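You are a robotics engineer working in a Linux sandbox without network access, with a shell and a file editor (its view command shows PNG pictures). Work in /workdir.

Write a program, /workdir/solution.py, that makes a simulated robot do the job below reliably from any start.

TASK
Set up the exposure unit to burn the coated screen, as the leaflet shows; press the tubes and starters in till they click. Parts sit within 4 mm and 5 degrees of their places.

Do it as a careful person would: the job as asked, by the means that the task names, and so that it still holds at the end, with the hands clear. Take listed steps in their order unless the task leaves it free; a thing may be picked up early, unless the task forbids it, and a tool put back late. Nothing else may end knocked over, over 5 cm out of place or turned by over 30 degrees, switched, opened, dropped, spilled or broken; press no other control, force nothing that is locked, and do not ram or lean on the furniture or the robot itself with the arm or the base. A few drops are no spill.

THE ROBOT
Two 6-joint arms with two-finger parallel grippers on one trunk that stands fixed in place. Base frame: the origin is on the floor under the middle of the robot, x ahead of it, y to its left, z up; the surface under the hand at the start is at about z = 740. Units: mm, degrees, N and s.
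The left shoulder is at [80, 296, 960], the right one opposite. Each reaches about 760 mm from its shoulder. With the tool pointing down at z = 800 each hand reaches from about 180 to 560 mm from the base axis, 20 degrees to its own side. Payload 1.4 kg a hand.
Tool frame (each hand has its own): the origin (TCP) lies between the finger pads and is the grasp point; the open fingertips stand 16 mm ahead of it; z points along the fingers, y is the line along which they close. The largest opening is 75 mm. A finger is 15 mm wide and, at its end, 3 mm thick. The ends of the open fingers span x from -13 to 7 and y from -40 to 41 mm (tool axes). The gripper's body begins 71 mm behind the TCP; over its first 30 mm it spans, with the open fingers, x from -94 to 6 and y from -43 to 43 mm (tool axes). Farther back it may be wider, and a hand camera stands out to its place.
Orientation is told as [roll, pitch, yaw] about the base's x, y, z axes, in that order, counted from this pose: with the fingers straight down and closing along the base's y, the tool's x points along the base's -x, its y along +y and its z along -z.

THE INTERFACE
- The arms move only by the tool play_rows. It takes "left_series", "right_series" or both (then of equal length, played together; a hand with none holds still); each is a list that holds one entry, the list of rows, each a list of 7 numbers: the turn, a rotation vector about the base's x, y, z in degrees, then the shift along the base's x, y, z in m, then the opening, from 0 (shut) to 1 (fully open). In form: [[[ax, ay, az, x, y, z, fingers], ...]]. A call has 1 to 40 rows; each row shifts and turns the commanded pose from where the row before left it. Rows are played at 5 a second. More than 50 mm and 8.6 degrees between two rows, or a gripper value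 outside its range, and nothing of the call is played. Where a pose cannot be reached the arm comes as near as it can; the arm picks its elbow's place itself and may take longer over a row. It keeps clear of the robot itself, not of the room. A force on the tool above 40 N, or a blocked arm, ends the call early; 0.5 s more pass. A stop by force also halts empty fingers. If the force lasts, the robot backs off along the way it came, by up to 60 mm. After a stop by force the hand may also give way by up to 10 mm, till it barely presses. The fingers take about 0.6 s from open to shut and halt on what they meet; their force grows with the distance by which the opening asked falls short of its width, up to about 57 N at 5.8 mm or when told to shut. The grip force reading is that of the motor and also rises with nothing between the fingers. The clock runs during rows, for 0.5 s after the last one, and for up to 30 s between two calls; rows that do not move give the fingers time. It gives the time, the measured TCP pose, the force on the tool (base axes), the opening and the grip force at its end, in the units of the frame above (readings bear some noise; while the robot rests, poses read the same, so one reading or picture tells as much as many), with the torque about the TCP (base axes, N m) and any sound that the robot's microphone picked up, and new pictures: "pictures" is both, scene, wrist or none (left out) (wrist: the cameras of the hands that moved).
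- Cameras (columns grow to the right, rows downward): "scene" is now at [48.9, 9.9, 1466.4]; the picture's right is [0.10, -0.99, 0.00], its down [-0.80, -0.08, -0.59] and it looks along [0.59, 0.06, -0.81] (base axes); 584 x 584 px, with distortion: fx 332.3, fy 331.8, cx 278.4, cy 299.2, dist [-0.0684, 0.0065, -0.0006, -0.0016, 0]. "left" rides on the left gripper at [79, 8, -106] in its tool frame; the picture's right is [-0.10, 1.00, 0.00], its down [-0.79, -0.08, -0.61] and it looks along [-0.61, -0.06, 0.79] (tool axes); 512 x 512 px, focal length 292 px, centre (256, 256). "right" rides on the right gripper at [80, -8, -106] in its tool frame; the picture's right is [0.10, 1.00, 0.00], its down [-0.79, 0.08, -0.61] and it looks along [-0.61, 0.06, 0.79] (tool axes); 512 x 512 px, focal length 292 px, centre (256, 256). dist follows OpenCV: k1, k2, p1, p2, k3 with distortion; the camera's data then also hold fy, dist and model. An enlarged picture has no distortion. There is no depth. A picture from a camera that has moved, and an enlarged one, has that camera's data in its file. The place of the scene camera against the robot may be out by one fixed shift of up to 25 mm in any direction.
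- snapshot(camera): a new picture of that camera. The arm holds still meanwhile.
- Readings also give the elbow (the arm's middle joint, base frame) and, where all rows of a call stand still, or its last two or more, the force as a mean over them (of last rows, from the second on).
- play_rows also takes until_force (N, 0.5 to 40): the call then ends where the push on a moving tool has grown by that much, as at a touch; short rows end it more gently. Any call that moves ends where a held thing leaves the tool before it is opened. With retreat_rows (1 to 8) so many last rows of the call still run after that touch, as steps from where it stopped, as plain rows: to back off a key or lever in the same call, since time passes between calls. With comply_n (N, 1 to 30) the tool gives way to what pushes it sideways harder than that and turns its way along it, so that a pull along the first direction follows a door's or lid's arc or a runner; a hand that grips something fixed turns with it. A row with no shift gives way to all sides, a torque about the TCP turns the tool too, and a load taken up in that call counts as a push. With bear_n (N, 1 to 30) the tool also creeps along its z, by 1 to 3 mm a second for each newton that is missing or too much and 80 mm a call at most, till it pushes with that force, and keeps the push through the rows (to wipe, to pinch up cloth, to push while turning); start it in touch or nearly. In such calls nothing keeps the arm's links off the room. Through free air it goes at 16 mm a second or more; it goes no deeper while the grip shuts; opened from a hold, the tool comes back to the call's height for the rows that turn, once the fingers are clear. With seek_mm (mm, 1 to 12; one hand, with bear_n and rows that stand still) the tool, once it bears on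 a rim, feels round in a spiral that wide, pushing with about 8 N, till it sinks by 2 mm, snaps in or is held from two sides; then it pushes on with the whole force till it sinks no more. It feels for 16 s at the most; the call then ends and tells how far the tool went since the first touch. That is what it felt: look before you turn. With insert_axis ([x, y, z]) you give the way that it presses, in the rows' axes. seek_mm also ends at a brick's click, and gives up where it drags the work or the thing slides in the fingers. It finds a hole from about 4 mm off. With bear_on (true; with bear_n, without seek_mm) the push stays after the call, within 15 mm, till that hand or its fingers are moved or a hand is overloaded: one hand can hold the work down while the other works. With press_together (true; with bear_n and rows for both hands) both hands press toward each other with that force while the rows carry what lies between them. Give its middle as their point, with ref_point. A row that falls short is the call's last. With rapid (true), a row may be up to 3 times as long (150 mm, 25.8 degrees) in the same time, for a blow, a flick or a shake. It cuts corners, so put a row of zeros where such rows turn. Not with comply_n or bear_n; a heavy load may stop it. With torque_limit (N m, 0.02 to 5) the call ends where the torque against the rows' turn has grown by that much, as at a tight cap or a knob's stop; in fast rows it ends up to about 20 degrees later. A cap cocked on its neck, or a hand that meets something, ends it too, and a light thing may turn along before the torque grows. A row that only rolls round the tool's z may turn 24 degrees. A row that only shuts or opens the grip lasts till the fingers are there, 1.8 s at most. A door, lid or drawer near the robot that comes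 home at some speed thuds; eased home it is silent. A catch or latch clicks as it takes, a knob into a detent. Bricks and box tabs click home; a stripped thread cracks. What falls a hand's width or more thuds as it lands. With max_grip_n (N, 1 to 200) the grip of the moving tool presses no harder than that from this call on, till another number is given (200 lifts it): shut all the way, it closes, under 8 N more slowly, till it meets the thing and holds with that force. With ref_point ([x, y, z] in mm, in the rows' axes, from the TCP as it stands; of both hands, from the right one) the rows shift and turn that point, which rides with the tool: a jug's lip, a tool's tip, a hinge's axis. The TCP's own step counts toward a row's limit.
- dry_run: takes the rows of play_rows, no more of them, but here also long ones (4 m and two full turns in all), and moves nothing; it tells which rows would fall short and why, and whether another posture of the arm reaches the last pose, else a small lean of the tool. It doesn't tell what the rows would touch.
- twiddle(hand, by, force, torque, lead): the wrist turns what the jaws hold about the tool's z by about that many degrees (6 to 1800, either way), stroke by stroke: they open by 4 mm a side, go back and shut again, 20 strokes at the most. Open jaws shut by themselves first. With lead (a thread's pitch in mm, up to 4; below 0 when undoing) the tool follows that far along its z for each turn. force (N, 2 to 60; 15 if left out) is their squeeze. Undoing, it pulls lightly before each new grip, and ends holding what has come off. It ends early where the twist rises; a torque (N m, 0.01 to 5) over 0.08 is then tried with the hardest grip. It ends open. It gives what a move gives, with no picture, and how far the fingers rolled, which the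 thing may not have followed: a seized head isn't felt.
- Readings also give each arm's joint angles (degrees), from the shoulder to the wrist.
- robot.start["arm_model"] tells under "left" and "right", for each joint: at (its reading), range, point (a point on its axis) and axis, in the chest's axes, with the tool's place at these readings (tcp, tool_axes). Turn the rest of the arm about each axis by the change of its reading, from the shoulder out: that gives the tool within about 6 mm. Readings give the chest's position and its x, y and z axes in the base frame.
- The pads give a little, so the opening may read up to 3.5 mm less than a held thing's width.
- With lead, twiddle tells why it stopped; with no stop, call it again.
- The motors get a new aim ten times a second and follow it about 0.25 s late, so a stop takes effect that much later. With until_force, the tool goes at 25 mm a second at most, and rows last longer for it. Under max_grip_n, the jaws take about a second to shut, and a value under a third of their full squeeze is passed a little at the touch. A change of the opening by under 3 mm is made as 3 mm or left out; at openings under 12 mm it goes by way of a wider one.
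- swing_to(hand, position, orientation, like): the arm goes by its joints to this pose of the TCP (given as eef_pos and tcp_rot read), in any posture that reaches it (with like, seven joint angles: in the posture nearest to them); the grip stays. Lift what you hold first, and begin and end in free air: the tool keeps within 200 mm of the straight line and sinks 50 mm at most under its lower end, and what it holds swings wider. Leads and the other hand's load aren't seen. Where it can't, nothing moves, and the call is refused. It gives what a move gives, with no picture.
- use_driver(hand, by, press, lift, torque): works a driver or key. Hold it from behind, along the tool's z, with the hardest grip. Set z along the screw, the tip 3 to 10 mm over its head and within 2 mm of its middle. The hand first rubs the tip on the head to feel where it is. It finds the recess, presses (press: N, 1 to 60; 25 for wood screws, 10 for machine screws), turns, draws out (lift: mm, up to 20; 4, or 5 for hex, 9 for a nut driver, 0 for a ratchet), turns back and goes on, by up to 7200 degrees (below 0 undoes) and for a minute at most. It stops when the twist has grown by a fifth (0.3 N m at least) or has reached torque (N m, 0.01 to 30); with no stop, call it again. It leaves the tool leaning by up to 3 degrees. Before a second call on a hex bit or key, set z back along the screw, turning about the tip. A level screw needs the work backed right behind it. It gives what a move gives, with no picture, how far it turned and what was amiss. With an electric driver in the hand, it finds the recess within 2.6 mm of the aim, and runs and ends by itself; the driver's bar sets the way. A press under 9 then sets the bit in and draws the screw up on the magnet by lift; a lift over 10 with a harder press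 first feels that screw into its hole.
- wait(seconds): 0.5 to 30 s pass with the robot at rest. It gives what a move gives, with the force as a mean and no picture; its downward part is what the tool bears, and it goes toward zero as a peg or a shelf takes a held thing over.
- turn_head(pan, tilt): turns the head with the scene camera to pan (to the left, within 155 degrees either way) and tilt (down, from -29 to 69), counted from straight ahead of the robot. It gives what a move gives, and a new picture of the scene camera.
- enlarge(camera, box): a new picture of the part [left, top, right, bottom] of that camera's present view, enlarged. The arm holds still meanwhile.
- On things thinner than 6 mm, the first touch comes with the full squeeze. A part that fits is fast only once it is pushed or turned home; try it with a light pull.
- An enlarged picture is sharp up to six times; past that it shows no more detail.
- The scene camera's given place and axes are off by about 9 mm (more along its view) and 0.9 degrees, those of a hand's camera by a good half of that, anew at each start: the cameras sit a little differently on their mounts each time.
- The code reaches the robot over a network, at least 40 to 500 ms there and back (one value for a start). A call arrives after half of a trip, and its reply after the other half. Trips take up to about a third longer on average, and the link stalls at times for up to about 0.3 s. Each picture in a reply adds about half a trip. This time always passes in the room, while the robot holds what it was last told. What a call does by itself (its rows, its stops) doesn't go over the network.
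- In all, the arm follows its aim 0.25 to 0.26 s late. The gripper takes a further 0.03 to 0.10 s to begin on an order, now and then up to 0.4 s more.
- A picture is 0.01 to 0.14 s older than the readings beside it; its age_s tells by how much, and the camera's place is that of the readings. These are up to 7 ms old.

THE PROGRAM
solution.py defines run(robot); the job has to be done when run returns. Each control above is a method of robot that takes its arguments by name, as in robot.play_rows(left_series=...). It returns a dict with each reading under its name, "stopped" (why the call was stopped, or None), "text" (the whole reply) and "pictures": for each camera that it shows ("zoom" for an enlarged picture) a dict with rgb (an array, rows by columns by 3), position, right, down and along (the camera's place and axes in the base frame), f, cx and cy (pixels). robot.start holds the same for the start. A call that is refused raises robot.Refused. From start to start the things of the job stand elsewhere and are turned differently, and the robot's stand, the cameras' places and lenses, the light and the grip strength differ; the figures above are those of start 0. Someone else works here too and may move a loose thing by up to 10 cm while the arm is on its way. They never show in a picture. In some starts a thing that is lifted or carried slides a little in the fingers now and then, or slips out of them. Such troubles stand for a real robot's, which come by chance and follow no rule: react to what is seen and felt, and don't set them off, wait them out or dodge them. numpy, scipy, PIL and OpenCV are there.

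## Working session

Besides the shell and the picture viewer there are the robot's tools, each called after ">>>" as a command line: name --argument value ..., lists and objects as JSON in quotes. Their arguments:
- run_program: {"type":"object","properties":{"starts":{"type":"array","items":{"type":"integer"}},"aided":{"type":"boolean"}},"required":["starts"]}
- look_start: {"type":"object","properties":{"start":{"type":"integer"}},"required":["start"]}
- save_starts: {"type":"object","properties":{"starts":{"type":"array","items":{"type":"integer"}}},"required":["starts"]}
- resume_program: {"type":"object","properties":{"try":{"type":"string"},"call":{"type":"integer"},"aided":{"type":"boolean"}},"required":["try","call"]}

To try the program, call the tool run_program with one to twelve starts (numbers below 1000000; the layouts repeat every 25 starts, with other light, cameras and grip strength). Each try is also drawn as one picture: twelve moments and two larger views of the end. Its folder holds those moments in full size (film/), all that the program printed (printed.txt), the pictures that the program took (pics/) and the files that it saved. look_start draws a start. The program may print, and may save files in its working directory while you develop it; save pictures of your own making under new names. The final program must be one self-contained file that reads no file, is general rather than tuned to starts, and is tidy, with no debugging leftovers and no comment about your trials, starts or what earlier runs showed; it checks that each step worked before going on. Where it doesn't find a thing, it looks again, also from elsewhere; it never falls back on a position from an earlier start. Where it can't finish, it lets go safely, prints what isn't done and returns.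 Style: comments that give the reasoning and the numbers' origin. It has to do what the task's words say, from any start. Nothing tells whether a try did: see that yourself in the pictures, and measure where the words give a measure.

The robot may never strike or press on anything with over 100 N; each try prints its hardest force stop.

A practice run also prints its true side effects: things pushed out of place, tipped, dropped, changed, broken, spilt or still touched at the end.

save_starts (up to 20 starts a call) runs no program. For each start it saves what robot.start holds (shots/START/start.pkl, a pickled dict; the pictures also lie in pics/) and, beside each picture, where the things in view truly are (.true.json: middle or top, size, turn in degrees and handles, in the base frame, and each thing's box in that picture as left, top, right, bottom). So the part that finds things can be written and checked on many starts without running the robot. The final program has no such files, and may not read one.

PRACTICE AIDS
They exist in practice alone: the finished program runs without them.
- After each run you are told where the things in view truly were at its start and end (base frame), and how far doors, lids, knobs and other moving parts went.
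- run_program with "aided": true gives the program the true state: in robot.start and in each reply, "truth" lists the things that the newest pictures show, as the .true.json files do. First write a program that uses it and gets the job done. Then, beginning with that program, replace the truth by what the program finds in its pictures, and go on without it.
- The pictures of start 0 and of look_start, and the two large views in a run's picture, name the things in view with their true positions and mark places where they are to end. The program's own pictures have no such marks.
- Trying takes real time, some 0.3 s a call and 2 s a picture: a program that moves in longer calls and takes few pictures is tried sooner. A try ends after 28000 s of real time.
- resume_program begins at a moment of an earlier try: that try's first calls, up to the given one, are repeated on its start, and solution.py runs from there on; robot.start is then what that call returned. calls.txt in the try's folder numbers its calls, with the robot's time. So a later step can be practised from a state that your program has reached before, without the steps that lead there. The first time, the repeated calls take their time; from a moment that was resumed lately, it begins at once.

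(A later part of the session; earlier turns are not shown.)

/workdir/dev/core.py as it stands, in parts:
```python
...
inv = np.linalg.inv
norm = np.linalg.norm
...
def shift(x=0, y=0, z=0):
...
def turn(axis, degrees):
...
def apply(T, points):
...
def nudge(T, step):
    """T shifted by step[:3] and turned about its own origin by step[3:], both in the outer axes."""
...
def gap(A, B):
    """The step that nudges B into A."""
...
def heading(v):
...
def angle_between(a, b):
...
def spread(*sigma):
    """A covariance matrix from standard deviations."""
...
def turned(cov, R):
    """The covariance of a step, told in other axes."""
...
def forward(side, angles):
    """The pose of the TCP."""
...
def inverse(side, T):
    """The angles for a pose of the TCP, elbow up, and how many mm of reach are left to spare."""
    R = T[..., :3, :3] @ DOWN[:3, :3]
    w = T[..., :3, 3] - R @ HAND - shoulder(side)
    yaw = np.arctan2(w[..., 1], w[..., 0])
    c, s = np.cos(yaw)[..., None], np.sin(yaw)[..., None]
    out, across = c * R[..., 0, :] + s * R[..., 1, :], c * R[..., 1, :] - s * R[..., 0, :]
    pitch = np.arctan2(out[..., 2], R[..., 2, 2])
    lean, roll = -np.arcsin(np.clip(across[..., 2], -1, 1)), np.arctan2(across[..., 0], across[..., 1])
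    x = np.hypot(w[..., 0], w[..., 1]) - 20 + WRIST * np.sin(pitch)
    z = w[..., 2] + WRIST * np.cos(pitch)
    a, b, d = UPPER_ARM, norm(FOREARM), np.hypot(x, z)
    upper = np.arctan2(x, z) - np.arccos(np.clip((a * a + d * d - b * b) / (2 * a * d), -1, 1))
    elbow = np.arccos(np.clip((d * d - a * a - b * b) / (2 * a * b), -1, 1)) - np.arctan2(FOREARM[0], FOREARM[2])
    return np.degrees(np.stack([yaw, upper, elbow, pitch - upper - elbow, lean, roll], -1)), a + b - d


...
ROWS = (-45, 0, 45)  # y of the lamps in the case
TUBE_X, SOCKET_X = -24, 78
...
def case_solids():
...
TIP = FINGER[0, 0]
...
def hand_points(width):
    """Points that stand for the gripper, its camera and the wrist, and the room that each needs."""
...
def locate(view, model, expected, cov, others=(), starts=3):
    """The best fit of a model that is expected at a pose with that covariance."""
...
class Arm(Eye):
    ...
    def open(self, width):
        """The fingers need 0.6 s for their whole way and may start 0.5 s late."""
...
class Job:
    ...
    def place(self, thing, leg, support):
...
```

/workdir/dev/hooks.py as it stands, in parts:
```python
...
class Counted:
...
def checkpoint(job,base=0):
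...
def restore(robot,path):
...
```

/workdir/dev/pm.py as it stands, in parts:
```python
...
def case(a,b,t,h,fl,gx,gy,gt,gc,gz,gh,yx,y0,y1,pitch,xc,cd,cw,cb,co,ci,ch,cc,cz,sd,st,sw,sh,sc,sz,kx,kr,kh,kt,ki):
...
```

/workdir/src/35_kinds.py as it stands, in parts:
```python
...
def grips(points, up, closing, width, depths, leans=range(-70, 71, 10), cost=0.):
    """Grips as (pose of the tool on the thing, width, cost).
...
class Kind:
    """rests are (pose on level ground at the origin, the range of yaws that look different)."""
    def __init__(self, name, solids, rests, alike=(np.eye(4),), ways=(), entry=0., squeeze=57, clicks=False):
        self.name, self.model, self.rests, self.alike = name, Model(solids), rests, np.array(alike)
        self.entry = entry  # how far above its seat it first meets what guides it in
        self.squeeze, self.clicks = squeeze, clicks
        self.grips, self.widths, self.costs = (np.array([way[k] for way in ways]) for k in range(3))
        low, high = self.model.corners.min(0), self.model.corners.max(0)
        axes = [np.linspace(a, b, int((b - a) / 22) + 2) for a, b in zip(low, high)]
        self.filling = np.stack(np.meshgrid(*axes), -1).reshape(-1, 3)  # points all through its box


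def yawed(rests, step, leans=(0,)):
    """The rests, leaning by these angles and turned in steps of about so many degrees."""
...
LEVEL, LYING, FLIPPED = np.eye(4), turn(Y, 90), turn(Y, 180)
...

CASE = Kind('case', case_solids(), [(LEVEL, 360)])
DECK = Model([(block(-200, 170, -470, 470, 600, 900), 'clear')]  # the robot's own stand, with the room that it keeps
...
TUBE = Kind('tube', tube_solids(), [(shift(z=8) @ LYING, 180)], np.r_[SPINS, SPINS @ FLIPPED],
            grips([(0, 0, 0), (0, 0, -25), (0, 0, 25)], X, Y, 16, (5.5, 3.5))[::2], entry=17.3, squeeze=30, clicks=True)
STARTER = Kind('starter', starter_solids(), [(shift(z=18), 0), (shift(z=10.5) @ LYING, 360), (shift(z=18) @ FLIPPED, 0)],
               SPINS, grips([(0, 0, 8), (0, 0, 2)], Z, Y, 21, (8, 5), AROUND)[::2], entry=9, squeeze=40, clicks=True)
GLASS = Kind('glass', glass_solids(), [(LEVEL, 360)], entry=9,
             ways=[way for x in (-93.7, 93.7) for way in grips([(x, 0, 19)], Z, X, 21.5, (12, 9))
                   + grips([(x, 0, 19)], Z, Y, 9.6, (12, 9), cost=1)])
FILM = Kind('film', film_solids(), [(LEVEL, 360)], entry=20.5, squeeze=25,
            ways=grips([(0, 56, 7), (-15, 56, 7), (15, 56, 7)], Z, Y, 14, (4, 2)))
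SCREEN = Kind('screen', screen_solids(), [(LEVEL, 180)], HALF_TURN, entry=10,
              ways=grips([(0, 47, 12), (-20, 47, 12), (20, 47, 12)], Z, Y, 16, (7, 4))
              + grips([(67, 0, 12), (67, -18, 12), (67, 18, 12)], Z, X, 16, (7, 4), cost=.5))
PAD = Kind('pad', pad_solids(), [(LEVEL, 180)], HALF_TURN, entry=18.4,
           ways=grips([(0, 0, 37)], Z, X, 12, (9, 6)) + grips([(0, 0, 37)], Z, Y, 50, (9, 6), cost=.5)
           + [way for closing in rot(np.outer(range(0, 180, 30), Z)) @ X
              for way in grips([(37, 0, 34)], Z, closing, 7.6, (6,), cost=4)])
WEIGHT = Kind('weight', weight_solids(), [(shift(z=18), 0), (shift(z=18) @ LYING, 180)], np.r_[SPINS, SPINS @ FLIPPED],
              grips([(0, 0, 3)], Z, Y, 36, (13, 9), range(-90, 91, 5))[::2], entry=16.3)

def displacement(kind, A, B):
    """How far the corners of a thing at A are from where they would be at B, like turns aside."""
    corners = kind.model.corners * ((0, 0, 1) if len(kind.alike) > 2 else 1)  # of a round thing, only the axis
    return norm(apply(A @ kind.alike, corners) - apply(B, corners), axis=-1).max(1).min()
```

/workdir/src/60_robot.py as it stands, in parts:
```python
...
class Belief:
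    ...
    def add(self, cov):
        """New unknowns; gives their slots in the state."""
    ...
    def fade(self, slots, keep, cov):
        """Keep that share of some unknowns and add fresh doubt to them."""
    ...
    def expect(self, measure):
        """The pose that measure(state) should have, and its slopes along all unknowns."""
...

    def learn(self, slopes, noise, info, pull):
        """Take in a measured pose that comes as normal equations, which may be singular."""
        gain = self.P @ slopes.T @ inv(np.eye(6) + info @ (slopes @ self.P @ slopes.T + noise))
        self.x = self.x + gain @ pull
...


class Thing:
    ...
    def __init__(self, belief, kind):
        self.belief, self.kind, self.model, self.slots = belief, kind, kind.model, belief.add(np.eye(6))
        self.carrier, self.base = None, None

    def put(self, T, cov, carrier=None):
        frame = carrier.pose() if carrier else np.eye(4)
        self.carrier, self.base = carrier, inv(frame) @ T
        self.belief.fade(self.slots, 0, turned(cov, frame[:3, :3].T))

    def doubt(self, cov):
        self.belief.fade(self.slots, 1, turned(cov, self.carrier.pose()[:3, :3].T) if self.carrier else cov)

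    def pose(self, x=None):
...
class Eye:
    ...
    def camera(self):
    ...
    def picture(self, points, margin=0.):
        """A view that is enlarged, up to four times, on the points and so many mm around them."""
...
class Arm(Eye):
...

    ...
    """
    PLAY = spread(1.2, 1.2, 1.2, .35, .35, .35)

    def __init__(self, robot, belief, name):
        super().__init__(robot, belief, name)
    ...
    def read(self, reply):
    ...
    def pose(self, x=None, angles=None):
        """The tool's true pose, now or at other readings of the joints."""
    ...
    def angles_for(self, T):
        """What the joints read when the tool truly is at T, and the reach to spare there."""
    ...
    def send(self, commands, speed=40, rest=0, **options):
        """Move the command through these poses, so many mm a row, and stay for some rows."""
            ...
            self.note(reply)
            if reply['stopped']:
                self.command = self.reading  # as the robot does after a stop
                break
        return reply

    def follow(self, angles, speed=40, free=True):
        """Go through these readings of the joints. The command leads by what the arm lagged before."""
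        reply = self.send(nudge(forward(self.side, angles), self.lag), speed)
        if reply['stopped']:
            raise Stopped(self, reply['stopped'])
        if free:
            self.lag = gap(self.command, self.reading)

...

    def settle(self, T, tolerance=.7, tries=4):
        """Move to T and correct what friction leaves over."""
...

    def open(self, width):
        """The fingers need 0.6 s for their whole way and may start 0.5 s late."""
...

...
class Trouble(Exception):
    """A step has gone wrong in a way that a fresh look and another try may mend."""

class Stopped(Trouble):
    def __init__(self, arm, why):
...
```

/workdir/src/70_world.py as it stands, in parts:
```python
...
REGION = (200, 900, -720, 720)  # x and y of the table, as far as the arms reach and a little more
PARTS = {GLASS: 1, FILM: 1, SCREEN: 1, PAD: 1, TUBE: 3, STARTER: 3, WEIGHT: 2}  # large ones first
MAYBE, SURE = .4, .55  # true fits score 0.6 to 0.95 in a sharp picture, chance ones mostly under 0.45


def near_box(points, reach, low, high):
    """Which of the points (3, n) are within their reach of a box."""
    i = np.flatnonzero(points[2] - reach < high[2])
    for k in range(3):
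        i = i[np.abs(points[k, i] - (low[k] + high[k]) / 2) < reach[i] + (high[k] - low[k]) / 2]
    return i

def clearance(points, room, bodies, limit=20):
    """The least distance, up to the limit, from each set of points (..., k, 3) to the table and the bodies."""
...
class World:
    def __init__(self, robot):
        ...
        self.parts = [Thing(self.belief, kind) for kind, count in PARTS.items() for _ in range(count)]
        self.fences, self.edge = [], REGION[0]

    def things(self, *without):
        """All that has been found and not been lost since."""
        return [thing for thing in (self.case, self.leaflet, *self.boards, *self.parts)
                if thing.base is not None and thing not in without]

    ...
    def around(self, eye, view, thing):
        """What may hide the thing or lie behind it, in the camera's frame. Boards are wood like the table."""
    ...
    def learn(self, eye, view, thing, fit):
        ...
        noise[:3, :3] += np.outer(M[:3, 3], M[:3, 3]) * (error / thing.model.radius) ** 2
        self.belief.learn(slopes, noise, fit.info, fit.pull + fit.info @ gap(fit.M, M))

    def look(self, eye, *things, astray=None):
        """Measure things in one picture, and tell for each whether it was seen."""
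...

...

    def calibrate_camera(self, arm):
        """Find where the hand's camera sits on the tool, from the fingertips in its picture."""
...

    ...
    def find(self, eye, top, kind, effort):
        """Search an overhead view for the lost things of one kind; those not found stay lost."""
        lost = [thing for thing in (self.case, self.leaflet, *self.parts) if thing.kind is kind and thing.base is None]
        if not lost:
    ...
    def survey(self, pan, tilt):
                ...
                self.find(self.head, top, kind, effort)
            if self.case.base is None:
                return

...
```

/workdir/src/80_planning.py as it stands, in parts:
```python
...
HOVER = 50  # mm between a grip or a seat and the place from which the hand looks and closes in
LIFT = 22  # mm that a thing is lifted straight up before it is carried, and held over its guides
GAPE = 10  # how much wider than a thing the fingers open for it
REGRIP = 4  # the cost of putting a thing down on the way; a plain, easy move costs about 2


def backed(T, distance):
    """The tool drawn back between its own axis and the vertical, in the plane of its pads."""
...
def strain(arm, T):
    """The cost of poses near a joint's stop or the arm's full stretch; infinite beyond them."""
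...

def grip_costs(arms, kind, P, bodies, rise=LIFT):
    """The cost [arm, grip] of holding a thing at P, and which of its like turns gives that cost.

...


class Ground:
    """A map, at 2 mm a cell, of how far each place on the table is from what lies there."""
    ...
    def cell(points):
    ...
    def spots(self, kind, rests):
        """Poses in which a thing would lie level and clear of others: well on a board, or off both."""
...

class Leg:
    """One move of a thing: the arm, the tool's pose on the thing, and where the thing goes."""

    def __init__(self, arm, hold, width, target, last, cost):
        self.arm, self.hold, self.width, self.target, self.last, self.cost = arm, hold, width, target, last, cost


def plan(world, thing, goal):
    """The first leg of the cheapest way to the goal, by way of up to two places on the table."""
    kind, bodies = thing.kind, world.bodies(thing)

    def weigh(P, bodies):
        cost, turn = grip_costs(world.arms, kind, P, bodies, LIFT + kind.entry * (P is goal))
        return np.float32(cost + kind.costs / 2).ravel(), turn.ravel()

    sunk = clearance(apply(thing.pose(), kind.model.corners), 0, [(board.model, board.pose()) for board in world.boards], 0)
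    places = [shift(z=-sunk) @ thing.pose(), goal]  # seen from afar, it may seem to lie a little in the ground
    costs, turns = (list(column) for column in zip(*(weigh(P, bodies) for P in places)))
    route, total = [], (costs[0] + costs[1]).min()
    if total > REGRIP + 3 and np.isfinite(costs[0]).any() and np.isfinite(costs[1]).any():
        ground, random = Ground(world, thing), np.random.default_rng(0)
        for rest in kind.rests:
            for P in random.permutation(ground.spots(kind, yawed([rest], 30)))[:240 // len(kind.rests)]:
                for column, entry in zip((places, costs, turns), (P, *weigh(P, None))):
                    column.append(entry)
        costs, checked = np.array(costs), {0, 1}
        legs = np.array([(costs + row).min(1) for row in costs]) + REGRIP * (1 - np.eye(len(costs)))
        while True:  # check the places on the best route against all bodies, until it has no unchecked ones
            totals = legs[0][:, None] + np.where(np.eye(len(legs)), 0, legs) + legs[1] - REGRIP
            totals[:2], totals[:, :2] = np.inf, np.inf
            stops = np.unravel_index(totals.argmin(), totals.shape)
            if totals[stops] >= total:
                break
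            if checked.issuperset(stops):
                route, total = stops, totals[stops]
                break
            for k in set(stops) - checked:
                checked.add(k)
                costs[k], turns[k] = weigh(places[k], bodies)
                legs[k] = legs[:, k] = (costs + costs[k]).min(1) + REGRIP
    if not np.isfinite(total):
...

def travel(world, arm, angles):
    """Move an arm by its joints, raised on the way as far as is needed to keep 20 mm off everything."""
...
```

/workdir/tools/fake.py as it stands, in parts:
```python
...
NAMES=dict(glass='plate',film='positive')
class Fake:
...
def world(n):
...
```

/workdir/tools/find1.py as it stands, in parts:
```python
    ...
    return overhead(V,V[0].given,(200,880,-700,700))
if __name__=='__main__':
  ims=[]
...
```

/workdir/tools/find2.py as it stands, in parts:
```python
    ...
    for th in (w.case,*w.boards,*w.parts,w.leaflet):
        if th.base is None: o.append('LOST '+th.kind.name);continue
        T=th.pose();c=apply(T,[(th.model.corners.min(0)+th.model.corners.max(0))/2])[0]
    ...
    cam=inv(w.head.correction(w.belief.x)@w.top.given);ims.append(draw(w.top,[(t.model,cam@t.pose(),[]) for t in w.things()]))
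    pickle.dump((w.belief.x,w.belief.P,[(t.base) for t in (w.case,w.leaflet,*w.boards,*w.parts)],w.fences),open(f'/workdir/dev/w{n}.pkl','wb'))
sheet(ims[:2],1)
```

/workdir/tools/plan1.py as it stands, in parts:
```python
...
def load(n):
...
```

```bash
cd /workdir && cat > tools/stiff.py <<'E'
import sys;sys.path.insert(0,'/workdir/dev')
from dbg import *
def jac(side,q):
    return gap(forward(side,q+.01*np.eye(6)),forward(side,q)).T/.01   # mm/deg, deg/deg
A,B=[],[]
for f in sys.argv[1:]:
  D=pickle.load(open(f+'/data.pkl','rb'))
  for side,cmd,rd,F,M,mean,held in D:
        g=gap(cmd,rd)
        if norm(g[:3])<14 or norm(g[:3])>70 or inverse(side,cmd)[1]<0: continue
        q=inverse(side,rd)[0];dq=inverse(side,cmd)[0]-q;J=jac(side,q)
        tau=-(J[:3].T@F/1000*180/np.pi+J[3:].T@np.array(M))
        A.append(dq);B.append(tau);print(side,dq.round(1),tau.round(2))
A,B=np.array(A),np.array(B)
print(len(A),'Nm/rad',[(round(float(A[:,k]@B[:,k]/(A[:,k]@A[:,k])*180/np.pi),1),round(float(np.corrcoef(A[:,k],B[:,k])[0,1]),2)) for k in range(6)])
E
python tools/stiff.py runs/015_start0
```

```text
-1 [-0.1  1.3  1.5 -2.5 -0.2 -0.2] [-0.18  4.4   2.81  0.6   0.06  0.02]
-1 [ 0.2  1.2  1.3  2.5  0.4 -0.6] [ 0.03  3.54  3.73  1.79  0.17 -0.08]
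-1 [ 0.   1.8  0.2 -2.3  0.5  0.3] [-0.24  2.05  0.62 -0.45  0.09  0.02]
-1 [ 0.2  1.7  0.2  0.5  1.9 -0.6] [ 0.69  1.13 -0.34 -0.82  0.33 -0.28]
-1 [ 0.   2.3 -0.1 -2.2 -0.   0.3] [-0.15  2.91  0.76 -0.2  -0.08  0.01]
-1 [ 0.   4.  -0.2 -3.9 -0.   0.3] [ 0.39  4.52  0.18 -1.09  0.06  0.02]
-1 [ 0.   5.8  0.1 -6.2 -0.   0.2] [ 0.54  6.77  0.61 -1.43  0.09  0.02]
-1 [ 0.2  6.2 -0.2 -7.8 -0.1  0. ] [ 0.92  7.36  0.98 -1.53  0.16 -0.02]
-1 [-0.1  5.2  0.9 -5.   0.3  0.5] [ 0.17  7.69  2.58 -0.06  0.01  0.04]
-1 [ 0.6  5.4  0.6 -5.8  0.1 -0.2] [ 0.95  6.99  1.05 -1.09  0.2  -0.02]
-1 [-0.3  5.7  0.6 -7.5 -0.1  0.6] [ 0.1   7.15  1.11 -1.25 -0.04  0.06]
-1 [ 0.2  7.1  1.3 -9.6 -0.6  0.1] [-0.12 10.34  2.92 -0.75 -0.14  0.07]
-1 [ 0.2  3.7  1.  -5.2 -0.6  0.1] [ 0.36  5.92  2.6   0.29 -0.04  0.01]
-1 [ 0.2  1.9  0.7 -3.  -0.6  0.1] [ 0.04  3.7   2.01  0.47 -0.05  0.01]
1 [-0.1 -0.2  1.   2.3 -1.   4.7] [-0.3   0.64  1.94  1.03 -0.25  0.72]
1 [-0.2 -0.1  0.6  3.8 -2.5  5.4] [-0.34 -0.13  0.46  0.18 -0.74  0.97]
1 [-0.2 -0.5  1.2  4.3 -4.2  5.3] [-0.39  0.75  1.93  1.13 -0.87  0.79]
1 [-0.7 -0.4  0.8  5.1 -5.2  4.2] [-0.82  0.88  2.83  1.57 -1.14  0.56]
1 [-1.1 -0.9  1.5  4.5 -6.2  3.6] [-1.48  0.34  2.08  1.13 -1.34  0.51]
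1 [-1.4 -0.7  1.2  5.  -6.8  3.2] [-1.91  0.81  2.52  1.18 -1.49  0.38]
1 [-1.8 -0.7  1.1  4.8 -7.   2.7] [-1.94  0.32  2.62  1.27 -1.5   0.33]
1 [-2.  -0.3  0.7  3.3 -8.7  0.7] [-3.03  0.65  3.16  1.42 -1.66  0.02]
1 [-2.3  0.1 -0.1  3.1 -8.5 -0.7] [-3.61 -0.68 -0.2  -0.34 -1.98  0.09]
1 [-2.5  0.1  0.   1.9 -8.5 -2.1] [-3.97 -0.35  0.   -0.13 -1.63 -0.36]
24 Nm/rad [(83.8, 0.97), (75.3, 0.95), (124.4, 0.82), (9.2, 0.78), (12.0, 0.99), (8.6, 0.97)]
```

```bash
cd /workdir
python - <<'E'
def sub(f,a,b):
    s=open(f).read();assert s.count(a)==1,(f,a,s.count(a));open(f,'w').write(s.replace(a,b))
f='src/35_kinds.py'
sub(f,"""        self.squeeze, self.clicks = squeeze, clicks
""","""        self.squeeze, self.clicks, self.round = squeeze, clicks, len(alike) > 2
""")
sub(f,"((0, 0, 1) if len(kind.alike) > 2 else 1)","(Z if kind.round else 1)")
sub(f,"CASE = Kind('case', case_solids(), [(LEVEL, 360)])","""CASE = Kind('case', case_solids(), [(LEVEL, 360)],
            ways=[way for wall, across in ((108, X), (-108, X), (84, Y), (-84, Y))
                  for way in grips([wall * across + 46 * Z], Z, across, 12, (10,))])""")
sub(f,"grips([(0, 56, 7), (-15, 56, 7), (15, 56, 7)], Z, Y, 14, (4, 2))","grips([(x, 56, 7) for x in (0, -20, 20, -40, 40)], Z, Y, 14, (4, 2))")

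f='src/60_robot.py'
sub(f,'''    def learn(self, slopes, noise, info, pull):''','''    def surprise(self, slopes, noise, info, pull):
        """The square of how many standard deviations a measured pose would move what is expected."""
        cov = slopes @ self.P @ slopes.T + noise
        weights = np.linalg.solve(np.eye(6) + info @ cov, pull)
        return weights @ cov @ weights

    def learn(self, slopes, noise, info, pull):''')
sub(f,'''        self.belief.fade(self.slots, 0, turned(cov, frame[:3, :3].T))

    def doubt(self, cov):
        self.belief.fade(self.slots, 1, turned(cov, self.carrier.pose()[:3, :3].T) if self.carrier else cov)
''','''        self.belief.fade(self.slots, 0, np.zeros((6, 6)))
        self.doubt(cov)

    def doubt(self, cov):
        cov = self.unspun(cov)
        self.belief.fade(self.slots, 1, turned(cov, self.carrier.pose()[:3, :3].T) if self.carrier else cov)

    def unspun(self, cov):
        """A covariance without the spin of a round thing, which no picture can tell."""
        axis = self.pose()[:3, 2] * self.kind.round
        keep = block_diag(np.eye(3), np.eye(3) - np.outer(axis, axis))
        return keep @ cov @ keep

    def freedom(self):
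        """How it may have moved unnoticed: pushed over the table, slid in the fingers, or within its seat."""
        if self.carrier is None:
            return spread(10, 10, 3, 3, 3, 8) if self.kind in PARTS else spread(10, 10, 0, 0, 0, 4)
        return self.unspun(spread(4, 4, 4, 7, 7, 7)) if isinstance(self.carrier, Arm) else spread(1, 1, .1, .1, .1, .7)
''')
sub(f,"""        self.carrier, self.base = None, None
""","""        self.carrier, self.base, self.lost = None, None, True
""")
sub(f,"self.carrier, self.base = carrier, inv(frame) @ T","self.carrier, self.base, self.lost = carrier, inv(frame) @ T, False")
sub(f,"""    PLAY = spread(1.2, 1.2, 1.2, .35, .35, .35)
""","""    PLAY = spread(1.2, 1.2, 1.2, .35, .35, .35)
    STIFFNESS = np.array([80, 80, 80, 10, 10, 10])  # N m per radian: force readings over the joints' lag
""")
sub(f,'''            if reply['stopped']:
                self.command = self.reading  # as the robot does after a stop
                break
        return reply
''','''            if reply['stopped']:
                self.command = self.reading  # as the robot does after a stop
                raise Trouble(f"the {self.name} arm was stopped: {reply['stopped']}")
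            if commands and 'out of reach' in reply['text']:
                self.send([], rest=2)  # the robot has cut the command short, and the arm now shows where
                self.command = nudge(self.reading, self.lag)
                raise Trouble(f'the {self.name} arm fell short')
''')
sub(f,'''        reply = self.send(nudge(forward(self.side, angles), self.lag), speed)
        if reply['stopped']:
            raise Stopped(self, reply['stopped'])
''','''        self.send(list(nudge(forward(self.side, angles), self.lag)), speed)
''')
s=open(f).read()
a=s.index('    def settle(');b=s.index('    def open(')
s=s[:a]+'''    def push(self, T, force):
        """Bear straight down at T: each soft joint is told to go on by the angle that gives its torque."""
        angles = self.angles_for(T)[0]
        levers = gap(forward(self.side, angles + .01 * np.eye(6)), forward(self.side, angles))[:, 2] / np.radians(10)
        self.follow([angles - np.degrees(levers * force / self.STIFFNESS)], 15, free=False)

'''+s[b:s.index('class Stopped')].rstrip()+'\n'
open(f,'w').write(s)
sub(f,"angles for a pose","angles for a pose") if False else None

sub('src/35_kinds.py','''

def displacement(''','''PARTS = {GLASS: 1, FILM: 1, SCREEN: 1, PAD: 1, TUBE: 3, STARTER: 3, WEIGHT: 2}  # large ones first

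# The leaflet's steps: what goes in, on what, and where on that.
STEPS = ([(TUBE, CASE, shift(TUBE_X, y, 28) @ LYING) for y in ROWS]
         + [(STARTER, CASE, shift(SOCKET_X, y, 30)) for y in ROWS]
         + [(GLASS, CASE, shift(z=56)), (FILM, GLASS, shift(0, 12, 4)), (SCREEN, GLASS, shift(0, -2, 4.6)),
            (PAD, SCREEN, shift(z=1.6))] + [(WEIGHT, PAD, shift(x, 0, 41.7)) for x in (-37, 37)])


def displacement(''')
f='src/70_world.py'
sub(f,"PARTS = {GLASS: 1, FILM: 1, SCREEN: 1, PAD: 1, TUBE: 3, STARTER: 3, WEIGHT: 2}  # large ones first\n","")
sub(f,"if thing.base is not None and thing not in without]","if not thing.lost and thing not in without]")
sub(f,"thing.kind is kind and thing.base is None]","thing.kind is kind and thing.lost]")
sub(f,"if self.case.base is None:","if self.case.lost:")
s=open(f).read()
a=s.index('    def look(');b=s.index('    def calibrate_camera(')
s=s[:a]+'''    def look(self, eye, *things):
        """Measure things in one picture, and tell for each whether it was seen."""
        view = eye.picture(np.vstack([apply(thing.pose(), thing.model.corners) for thing in things]), 15)
        return [self.measure(eye, view, thing) for thing in things]

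    def measure(self, eye, view, thing):
        """Fit a thing where it should be and, unless that is plainly right, where it may have got to."""
        M, slopes = self.expect(eye, view, thing)
        cov = 2 * slopes @ self.belief.P @ slopes.T + spread([.7] * 6)
        others = self.around(eye, view, thing)
        fit = locate(view, thing.model, M, cov, others)
        if fit.score < .8:
            wider = locate(view, thing.model, M, cov + turned(thing.freedom(), eye.camera()[:3, :3].T), others)
            if wider.score > max(fit.score + .03, SURE):
                fit = wider
        if fit.score < (SURE if np.trace(cov[:2, :2]) > 50 else MAYBE) or fit.count < 25:  # chance needs room
            return False
        return self.learn(eye, view, thing, fit)

'''+s[b:]
s=s.replace('''        self.belief.learn(slopes, noise, fit.info, fit.pull + fit.info @ gap(fit.M, M))

    def look''','''        measured = slopes, noise, fit.info, fit.pull + fit.info @ gap(fit.M, M)
        if self.belief.surprise(*measured) > 20:  # more than the robot's errors explain, so the thing has moved
            if fit.score < SURE:
                return False
            thing.doubt(thing.freedom())
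        self.belief.learn(*measured)
        return True

    def look''')
open(f,'w').write(s)

f='src/80_planning.py'
s=open(f).read()
a=s.index('def grip_costs(');b=s.index('class Ground')
s=s[:a]+'''def grip_costs(arms, kind, P, bodies, rise=LIFT, crooked=None):
    """The cost [arm, grip] of holding a thing at P, and which of its like turns gives that cost.

    Without bodies only level ground is minded, which is much quicker. `crooked` turns the grips.
    """
    tools = P @ kind.alike @ (kind.grips if crooked is None else crooked @ kind.grips)[:, None]
    openings = kind.widths + (GAPE if crooked is None else CROOKED_GAPE)
    lean = angle_between(tools[..., :3, 2], -Z)
    g, s = np.nonzero(lean < 66)
    T = tools[g, s]
    cost = np.array([strain(arm, T) for arm in arms]) + (lean[g, s] / 40) ** 2 + kind.costs[g] / 2
    ground = apply(P, kind.model.corners)[:, 2].min()
    for opening in np.unique(openings):
        i = np.flatnonzero(np.isfinite(cost).any(0) & (openings[g] == opening))
        points, room = hand_points(opening)
        free = (T[i, 2, :3] @ points.T + T[i, 2, 3:] - room).min(1) - ground
        if bodies is not None:
            clear = free > 0
            free[clear] = clearance(apply(T[i[clear]], points), room, bodies + [(kind.model, P)], 4.5)
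        cost[:, i] += np.where(free > .5, 4 * np.exp(-free.clip(0, 4.5) / 2), np.inf)
    for arm, row in zip(arms, cost):
        i = np.isfinite(row)
        row[i] += .3 * (strain(arm, backed(T[i], HOVER)) + strain(arm, shift(z=rise) @ T[i]))
    table = np.full((len(arms), *lean.shape), np.inf, np.float32)
    table[:, g, s] = cost
    return table.min(2), table.argmin(2)


def swivel(grip, degrees):
    """A turn of a thing about the upright line through the fingertips of a grip."""
    tips = pose(p=grip[..., :3, 3] + TIP * grip[..., :3, 2])
    return tips @ turn(Z, degrees) @ inv(tips)


def crooked_costs(arms, P, bodies, costs):
    """Better grips of the film at P, and their turns.

    Its bar often lies far off and across the arm, where the hand cannot lean along it to reach.
    But the film is so light that fingers which come down crooked swing it round as they close.
    """
    twists, sheet = np.zeros(costs.shape), FILM.filling[FILM.filling[:, 2] == 0] + 5 * Z
    for twist in (-50, -35, -20, 20, 35, 50):
        cost = grip_costs(arms, FILM, P, bodies, crooked=swivel(FILM.grips, twist))[0] + 1 + abs(twist) / 25
        for g in np.flatnonzero((cost < costs).any(0)):
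            swept = apply(P @ swivel(FILM.grips[g], np.linspace(0, twist, 9)[1:]), sheet)
            cost[:, g] += 0 if clearance(swept, 0, bodies, 5).min() > 3 else np.inf
        twists[cost < costs] = twist
        costs = np.minimum(cost, costs)
    return costs, twists


'''+s[b:]
a=s.index('class Leg');b=s.index('def travel(')
s=s[:a]+'''class Leg:
    """One move of a thing. hold and approach are the tool's pose on it, after and before the fingers close."""

    def __init__(self, arm, thing, hold, twist, width, target, last, cost):
        self.arm, self.thing, self.hold, self.width = arm, thing, hold, width
        self.approach, self.opening = swivel(hold, twist) @ hold, width + (CROOKED_GAPE if twist else GAPE)
        self.target, self.last, self.cost = target, last, cost


def plan(world, thing, goal, whim=0.):
    """The first leg of the cheapest way to the goal, by way of up to two places on the table.

    whim scatters the costs of the grips, so that what has failed is not simply done again.
    """
    kind, bodies = thing.kind, world.bodies(thing)

    def weigh(P, bodies):
        return [table.ravel() for table in grip_costs(world.arms, kind, P, bodies, LIFT + kind.entry * (P is goal))]

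    sunk = clearance(apply(thing.pose(), kind.model.corners), 0, [(board.model, board.pose()) for board in world.boards], 0)
    places = [shift(z=-sunk) @ thing.pose(), goal]  # as measured, it may seem to lie a little in the ground
    costs, turns = (list(column) for column in zip(*(weigh(P, bodies) for P in places)))
    twists = np.zeros(len(costs[0]))
    if kind is FILM:
        costs[0], twists = (table.ravel() for table in crooked_costs(world.arms, places[0], bodies, costs[0].reshape(2, -1)))
    costs[0] = costs[0] + whim * world.random.random(len(twists))
    route, total = [], (costs[0] + costs[1]).min()
    if total > REGRIP + 3 and np.isfinite(costs[0]).any() and np.isfinite(costs[1]).any():
        ground = Ground(world, thing)
        for rest in kind.rests:
            for P in world.random.permutation(ground.spots(kind, yawed([rest], 30)))[:240 // len(kind.rests)]:
                for column, entry in zip((places, costs, turns), (P, *weigh(P, None))):
                    column.append(entry)
        costs, checked = np.array(costs, np.float32), {0, 1}
        legs = np.array([(costs + row).min(1) for row in costs]) + REGRIP * (1 - np.eye(len(costs)))
        while True:  # check the places on the best route against all bodies, until it has no unchecked ones
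            totals = legs[0][:, None] + np.where(np.eye(len(legs)), 0, legs) + legs[1] - REGRIP
            totals[:2], totals[:, :2] = np.inf, np.inf
            stops = np.unravel_index(totals.argmin(), totals.shape)
            if totals[stops] >= total:
                break
            if checked.issuperset(stops):
                route, total = stops, totals[stops]
                break
            for k in set(stops) - checked:
                checked.add(k)
                costs[k], turns[k] = weigh(places[k], bodies)
                legs[k] = legs[:, k] = (costs + costs[k]).min(1) + REGRIP
    if not np.isfinite(total):
        return None
    stop = route[0] if len(route) else 1
    best = (costs[0] + costs[stop]).argmin()
    arm, grip = divmod(best, len(kind.grips))
    before, after = (kind.alike[turns[k][best]] for k in (0, stop))
    return Leg(world.arms[arm], thing, before @ kind.grips[grip], twists[best], kind.widths[grip],
               places[stop] @ after @ inv(before), stop == 1, total)


def hardest_seat(world, C):
    """What the hardest of the leaflet's steps costs with the case at C."""
    poses, bodies, worst = {CASE: C}, world.bodies(world.case, *world.parts) + [(CASE.model, C)], 0
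    for kind, below, local in STEPS:
        poses[kind] = poses[below] @ local
        worst = max(worst, grip_costs(world.arms, kind, poses[kind], bodies, LIFT + kind.entry)[0].min())
        bodies = bodies + [(kind.model, poses[kind])]
    return worst


def plan_drag(world):
    """The least drag of the case that brings all its seats within fair reach; None if they are already."""
    C, ground, bodies = world.case.pose(), Ground(world, world.case), world.bodies(world.case)
    best, leg, first = hardest_seat(world, C), None, grip_costs(world.arms, CASE, C, bodies)[0]
    steps = np.array([(-x, y, 0, 0, 0, yaw) for x in range(0, 181, 20) for y in (-20, 0, 20) for yaw in (0, -12, 12, -25, 25)])
    for step in steps[np.argsort(norm(steps * (1, 2, 1, 1, 1, 1.5), axis=1))][1:]:
        if best < FAIR:
            break
        cells = ground.cell(apply(nudge(C, np.linspace(0, step, 8)), CASE.filling))
        room = np.minimum(ground.free[cells], ground.boards[cells]).min(1)
        if room[1:].min() > min(room[0] - 3, 12):
            target = nudge(C, step)
            cost = first + grip_costs(world.arms, CASE, target, bodies)[0]
            worst = hardest_seat(world, target) if np.isfinite(cost.min()) else np.inf
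            if worst < best:
                arm, grip = np.unravel_index(cost.argmin(), cost.shape)
                best, leg = worst, Leg(world.arms[arm], world.case, CASE.grips[grip], 0, CASE.widths[grip], target, True, worst)
    return leg


'''+s[b:]
s=s.replace("GAPE = 10  # how much wider than a thing the fingers open for it\n","GAPE, CROOKED_GAPE = 10, 46  # how much wider than a thing the fingers open for it\n")
s=s.replace("costs about 2\n","costs about 2\nFAIR = 5  # a seat that costs more needs the arm at full stretch or the hand leaning by some 50 degrees\n")
open(f,'w').write(s)
sub('src/70_world.py',"self.fences, self.edge = [], REGION[0]","self.fences, self.edge, self.random = [], REGION[0], np.random.default_rng(0)")
E
cat > tools/plan1.py <<'E'
from fake import *
def load(n,rng=None):
    r=Fake(n);w=World(r);x,P,bases,w.fences=pickle.load(open(f'/workdir/dev/w{n}.pkl','rb'));w.belief.x,w.belief.P=x,P
    for t,b in zip((w.case,w.leaflet,*w.boards,*w.parts),bases): t.base=b;t.lost=b is None
    w.edge=np.mean([b.pose()[0,3] for b in w.boards])-215
    for t in w.parts:   # true centres
        T=t.pose();c=apply(T,[(t.model.corners.min(0)+t.model.corners.max(0))/2])[0]
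        C=[u for u in r.truth if u['name'].endswith(NAMES.get(t.kind.name,t.kind.name))];u=min(C,key=lambda u:norm(u['centre']-c))
        if norm(u['centre']-c)<45: t.put(shift(*(np.array(u['centre'])-c))@T,spread([1]*6))
    u=[u for u in r.truth if u['name'].endswith('case')][0];d=np.array(u['centre'])[:2]-w.case.pose()[:2,3]
    for t in (w.case,w.leaflet,*w.boards): t.put(shift(*d)@t.pose(),spread([1]*6))
    if rng is not None: w.case.put(w.case.pose()@turn(Z,rng.uniform(0,360)),spread([1]*6))
    return w
def sim(w):
    o=[];t0=time.time();done=[];h=hardest_seat(w,w.case.pose());leg=plan_drag(w);o.append('case(%.0f,%.0f,%.0f) %.1f'%(*w.case.pose()[:2,3],heading(w.case.pose()[:3,0]),h))
    if leg: o.append('DRAG%s %.1f'%(gap(leg.target,w.case.pose()).round()[[0,1,5]],leg.cost));w.case.put(leg.target,spread([1]*6))
    for kind,below,local in STEPS:
        sup=next(t for t in w.things() if t.kind is below);s=kind.name[:3]
        for k in range(5):
            legs=[plan(w,t,sup.pose()@local) for t in w.things(*done) if t.kind is kind and (k==0 or t is leg.thing)]
            leg=min((l for l in legs if l),key=lambda l:l.cost,default=None)
            if leg is None:
                t=[t for t in w.things(*done) if t.kind is kind][0];s+=' NONE(%s)'%''.join('ps'[i] for i,P in enumerate((t.pose(),sup.pose()@local)) if not np.isfinite(grip_costs(w.arms,t.kind,P,w.bodies(t))[0]).any());break
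            t=leg.thing;s+=' %s%.0f[%.0f,%.0f]%s'%(leg.arm.name[0],leg.cost,angle_between((t.pose()@leg.hold)[:3,2],-Z),angle_between((leg.target@leg.hold)[:3,2],-Z),'c%.0f'%gap(leg.approach,leg.hold)[5] if leg.opening>leg.width+20 else '')
            t.put(leg.target,spread([1]*6))
            if leg.last: break
        t.put(sup.pose()@local,spread([1]*6));o.append(s);done.append(t)
    return '%.0fs '%(time.time()-t0)+'|'.join(o)
if __name__=='__main__':
  for n in map(int,sys.argv[1:]): print(n,sim(load(n%100,np.random.default_rng(n) if n>=100 else None)),flush=True)
E
sed -i 's/th.base is None/th.lost/' tools/find2.py
python tools/build.py; export OMP_NUM_THREADS=1 OPENBLAS_NUM_THREADS=1; (python tools/plan1.py 0 1 2 3 4 5 > /tmp/p1.txt 2>&1 &  python tools/plan1.py 7 8 11 12 13 14 > /tmp/p2.txt 2>&1; wait); cat /tmp/p1.txt /tmp/p2.txt
```

```text
1513 lines
0 25s case(482,80,-161) 2.3|tub l3[31,30]|tub r3[32,30]|tub r9[6,0] l2[0,15]|sta r10[35,55] l1[0,0]|sta r12[15,5] r6[35,55]|sta r16[4,0] r10[35,55] l1[5,5]|gla l2[10,10]|fil r11[30,30]c-50|scr l2[10,10]|pad r4[33,40]|wei l1[20,20]|wei l1[5,5]
1 9s case(474,-16,-15) 1.5|tub r1[10,10]|tub r1[10,10]|tub r2[4,15]|sta r11[45,45] r2[20,20]|sta r12[6,0] r6[35,55]|sta NONE(p)|gla l3[0,0]|fil r13[10,10] r6[10,10]|scr l3[20,20]|pad r3[29,30]|wei l1[15,15]|wei l2[30,30]
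2 28s case(492,116,149) 1.2|tub l3[21,20]|tub l3[30,30]|tub r8[8,0] l2[10,10]|sta r13[45,45] l1[0,0]|sta r11[1,0] r6[35,55]|sta r16[6,0] r10[35,55] l1[0,0]|gla l2[20,20]|fil r11[20,20]c-20|scr l2[10,10]|pad r9[57,60]|wei l2[20,20]|wei l1[10,10]
3 18s case(573,-12,97) inf|DRAG[-20.   0.   0.] 4.6|tub r6[7,15]|tub r2[9,15]|tub r3[6,0]|sta r16[50,40] l5[40,40]|sta r13[8,5] l7[35,55]|sta r16[6,0] r10[50,40] l1[15,15]|gla l4[30,30]|fil r5[20,20]|scr l6[40,40]|pad r6[52,60]|wei l3[40,40]|wei l3[35,35]
4 19s case(361,49,-77) 1.0|tub r1[10,10]|tub r1[11,10]|tub r3[9,15]|sta r10[50,40] r1[0,0]|sta r12[5,5] r6[35,55]|sta r16[5,0] r10[35,55] r1[0,0]|gla l4[10,10]|fil r4[0,0]|scr l1[0,0]|pad r3[20,20]|wei l1[5,5]|wei l1[0,0]
5 14s case(464,-52,-174) 1.1|tub r1[16,20]|tub r1[8,10]|tub r1[8,10]|sta r11[36,55] r1[0,0]|sta r8[36,55]|sta NONE(p)|gla l2[10,10]|fil r9[30,30]c-20|scr l2[20,20]|pad r3[32,30]|wei r2[25,25]|wei l9[11,10] l4[50,40]
7 19s case(566,-89,-22) 3.9|tub r2[11,10]|tub r2[7,15]|tub r6[31,30]|sta r17[6,0] r12[50,40] r3[35,35]|sta r12[9,10] r6[35,55]|sta r21[19,30] r13[35,55] r4[45,45]|gla l12[40,40] l4[30,30]|fil NONE(p)|scr l6[50,50]|pad r4[39,40]|wei r3[35,35]|wei r4[45,45]
8 31s case(416,87,-122) 1.3|tub r2[19,20]|tub r3[22,20]|tub r5[22,20]|sta r15[11,0] r10[50,40] r1[5,5]|sta r12[4,5] l6[35,55]|sta r16[7,0] r10[35,55] r1[10,10]|gla l2[0,0]|fil r5[20,20]|scr l1[0,0]|pad r3[20,20]|wei l1[5,5]|wei l1[5,5]
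11 27s case(627,-7,180) 3.8|tub l7[43,40]|tub r6[49,50]|tub r5[41,40]|sta r16[4,5] l11[50,40] l2[25,25]|sta r17[15,5] r12[50,40] r3[30,30]|sta r17[6,0] l11[50,40] r2[25,25]|gla l5[40,40]|fil NONE(p)|scr l5[40,40]|pad r13[38,40] r6[50,50]|wei r5[55,55]|wei l3[40,40]
12 23s case(583,64,24) 3.4|tub r3[23,30]|tub r3[30,30]|tub r9[7,0] l3[20,20]|sta r20[2,0] l14[50,40] l5[45,45]|sta r18[25,25] l7[35,55]|sta r20[30,30] l12[50,40] l3[40,40]|gla NONE()|fil NONE()|scr l6[40,40]|pad r12[54,60]|wei l2[30,30]|wei l3[40,40]
13 19s case(457,68,8) 1.1|tub r1[8,10]|tub r2[19,20]|tub r2[19,20]|sta r11[36,55] l2[30,30]|sta r11[50,40] l2[20,20]|sta r16[6,5] r11[50,40] l2[20,20]|gla l3[30,30]|fil r11[30,30]c50|scr l2[20,20]|pad r5[43,50]|wei l1[4,5]|wei l5[50,40]
14 35s case(532,58,-141) 3.4|tub r4[29,30]|tub r8[5,0] l2[0,15]|tub r10[7,0] l3[0,15]|sta r16[0,0] r10[50,40] l1[5,5]|sta r14[21,20] l6[35,55]|sta r16[6,5] r11[35,55] r1[20,20]|gla l14[50,50] l4[20,20]|fil r12[30,30]c-50|scr l2[10,10]|pad r12[50,50]|wei l2[25,25]|wei l2[25,25]
```

```bash
cd /workdir && cat > tools/map.py <<'E'
from plan1 import *
def picture(w,text=''):
    im=np.full((330,750,3),255,np.uint8);px=lambda P:np.int32(np.c_[375-P[:,1]/2*1.1,(850-P[:,0])/2*1.0])
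    for m,T in w.bodies():
        for _,mat,pts in m.solids:
            cv2.polylines(im,[cv2.convexHull(px(apply(T,pts)))],True,[int(c) for c in list(MATERIALS.values())[mat][0]],1)
    cv2.putText(im,text,(5,20),0,.6,(255,0,0),2);return im
if __name__=='__main__': sheet([picture(load(int(n)),n) for n in sys.argv[1:]],2)
E
python tools/map.py 1 5 7 11 12 3
```

```text
(no output)
```

View /workdir/v/a.png

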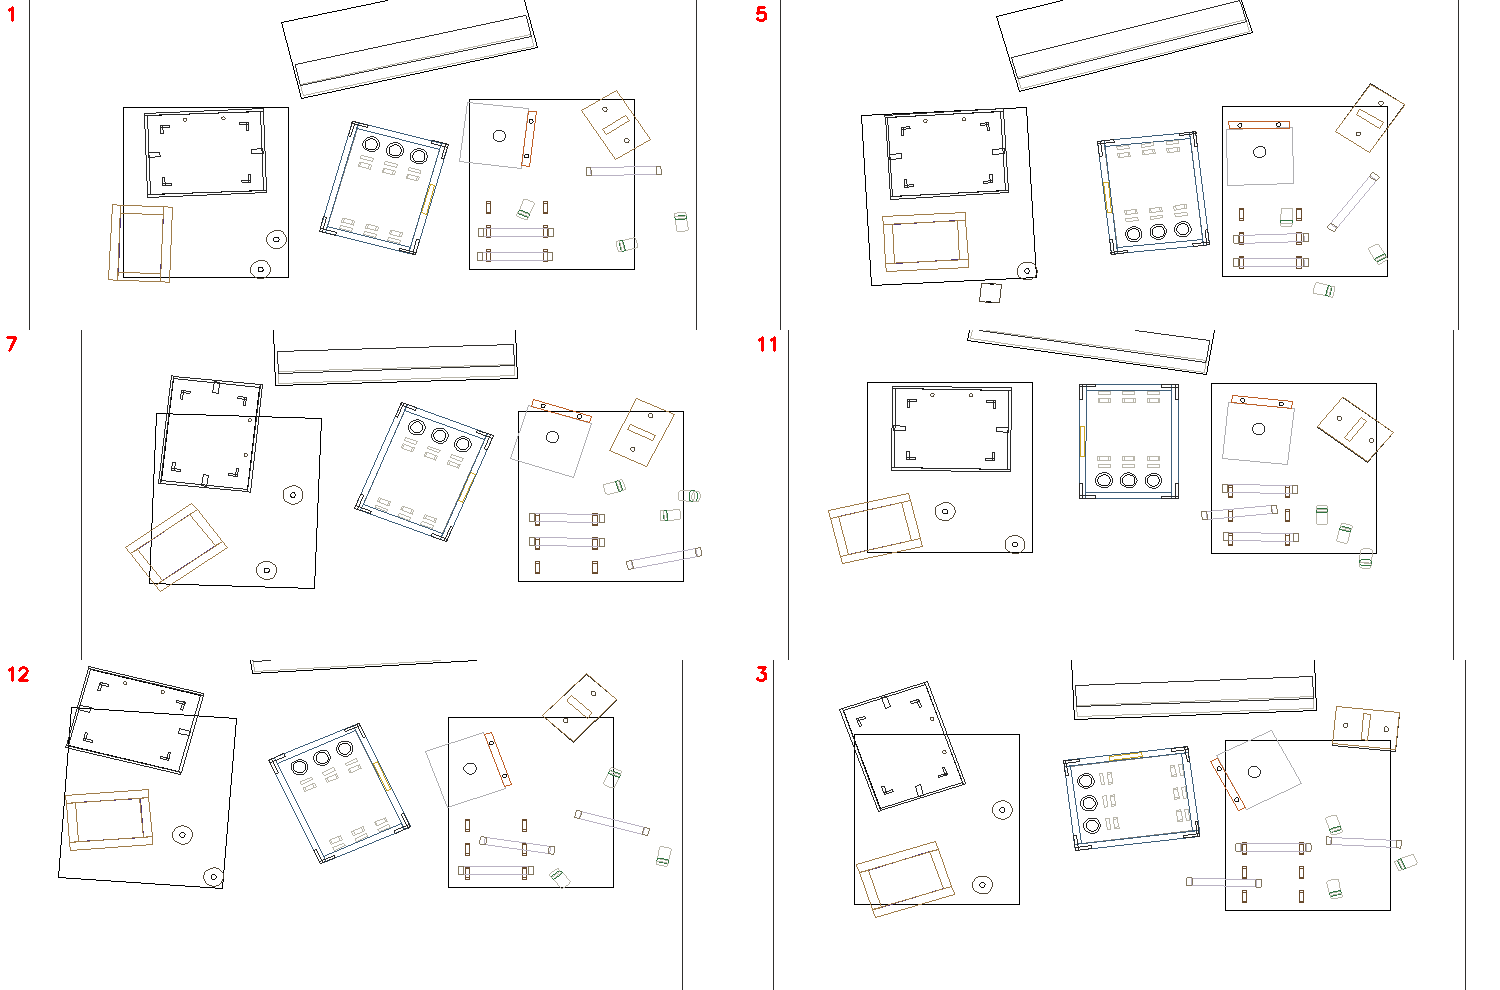

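```bash
cd /workdir && cat > /tmp/d.py <<'E'
import sys;sys.path.insert(0,'/workdir/tools')
from plan1 import *
for n in (1,5):
    w=load(n)
    for t in w.parts:
        if t.kind is STARTER:
            P=t.pose();o=[t2 for t2 in w.parts if t2.kind is TUBE]
            print(n,P[:3,3],P[:3,2],apply(P,t.model.corners)[:,2].min().round(1),grip_costs(w.arms,STARTER,P,w.bodies(t,*o))[0].min(),grip_costs(w.arms,STARTER,P,None)[0].min(),grip_costs(w.arms,STARTER,P,w.bodies(t,*o,w.boards[1]))[0].min())
for n in (7,11):
    w=load(n);t=[p for p in w.parts if p.kind is FILM][0];P=t.pose();o=[t2 for t2 in w.parts if t2.kind in(TUBE,STARTER)];B=w.bodies(t,*o);print(n,P[:3,3],heading(P[:3,0]))
    sheet=FILM.filling[FILM.filling[:,2]==0]+5*Z
    for tw in (-65,-50,-35,35,50,65):
        c=grip_costs(w.arms,FILM,P,B,crooked=swivel(FILM.grips,tw))[0][1];c0=grip_costs(w.arms,FILM,P,None,crooked=swivel(FILM.grips,tw))[0][1]
        G=np.flatnonzero(np.isfinite(c));print(tw,c0.min(),c.min(),[(int(round((FILM.grips[g]@shift(z=TIP))[0,3])),round(float(angle_between(FILM.grips[g][:3,2],-Z))),round(float(c[g]),1),round(float(clearance(apply(P@swivel(FILM.grips[g],np.linspace(0,tw,9)[1:]),sheet),0,B,5).min()),1)) for g in G][:8])
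E
python /tmp/d.py
```

```text
1 [ 406. -557.  750.] [ 0.99  0.12 -0.04] 738.8 inf 0.7814458 inf
1 [ 361. -458.  759.] [-0.24  0.97 -0.  ] 748.5 0.7468035 0.6739243 0.4238097
1 [ 431. -274.  759.] [-0.92  0.39  0.  ] 748.5 1.3415604 1.1207093 0.44755048
5 [ 415. -294.  759.] [-1.    0.06 -0.  ] 748.5 inf 0.95050466 0.4385511
5 [ 270. -362.  750.] [-0.23 -0.97 -0.01] 739.4 1.1666725 0.9310393 1.1666725
5 [ 342. -460.  759.] [-0.86 -0.52 -0.  ] 748.5 1.34389 1.1302872 0.44855338
7 [ 633.98 -322.01  748.93] -107.59306071320104
-65 4.310487 inf []
-50 4.655451 inf []
-35 7.86036 inf []
35 inf inf []
50 inf inf []
65 5.2744665 inf []
11 [ 649.99 -243.    748.93] -96.25750052571156
-65 5.5122495 inf []
-50 inf inf []
-35 inf inf []
35 inf inf []
50 inf inf []
65 inf inf []
```

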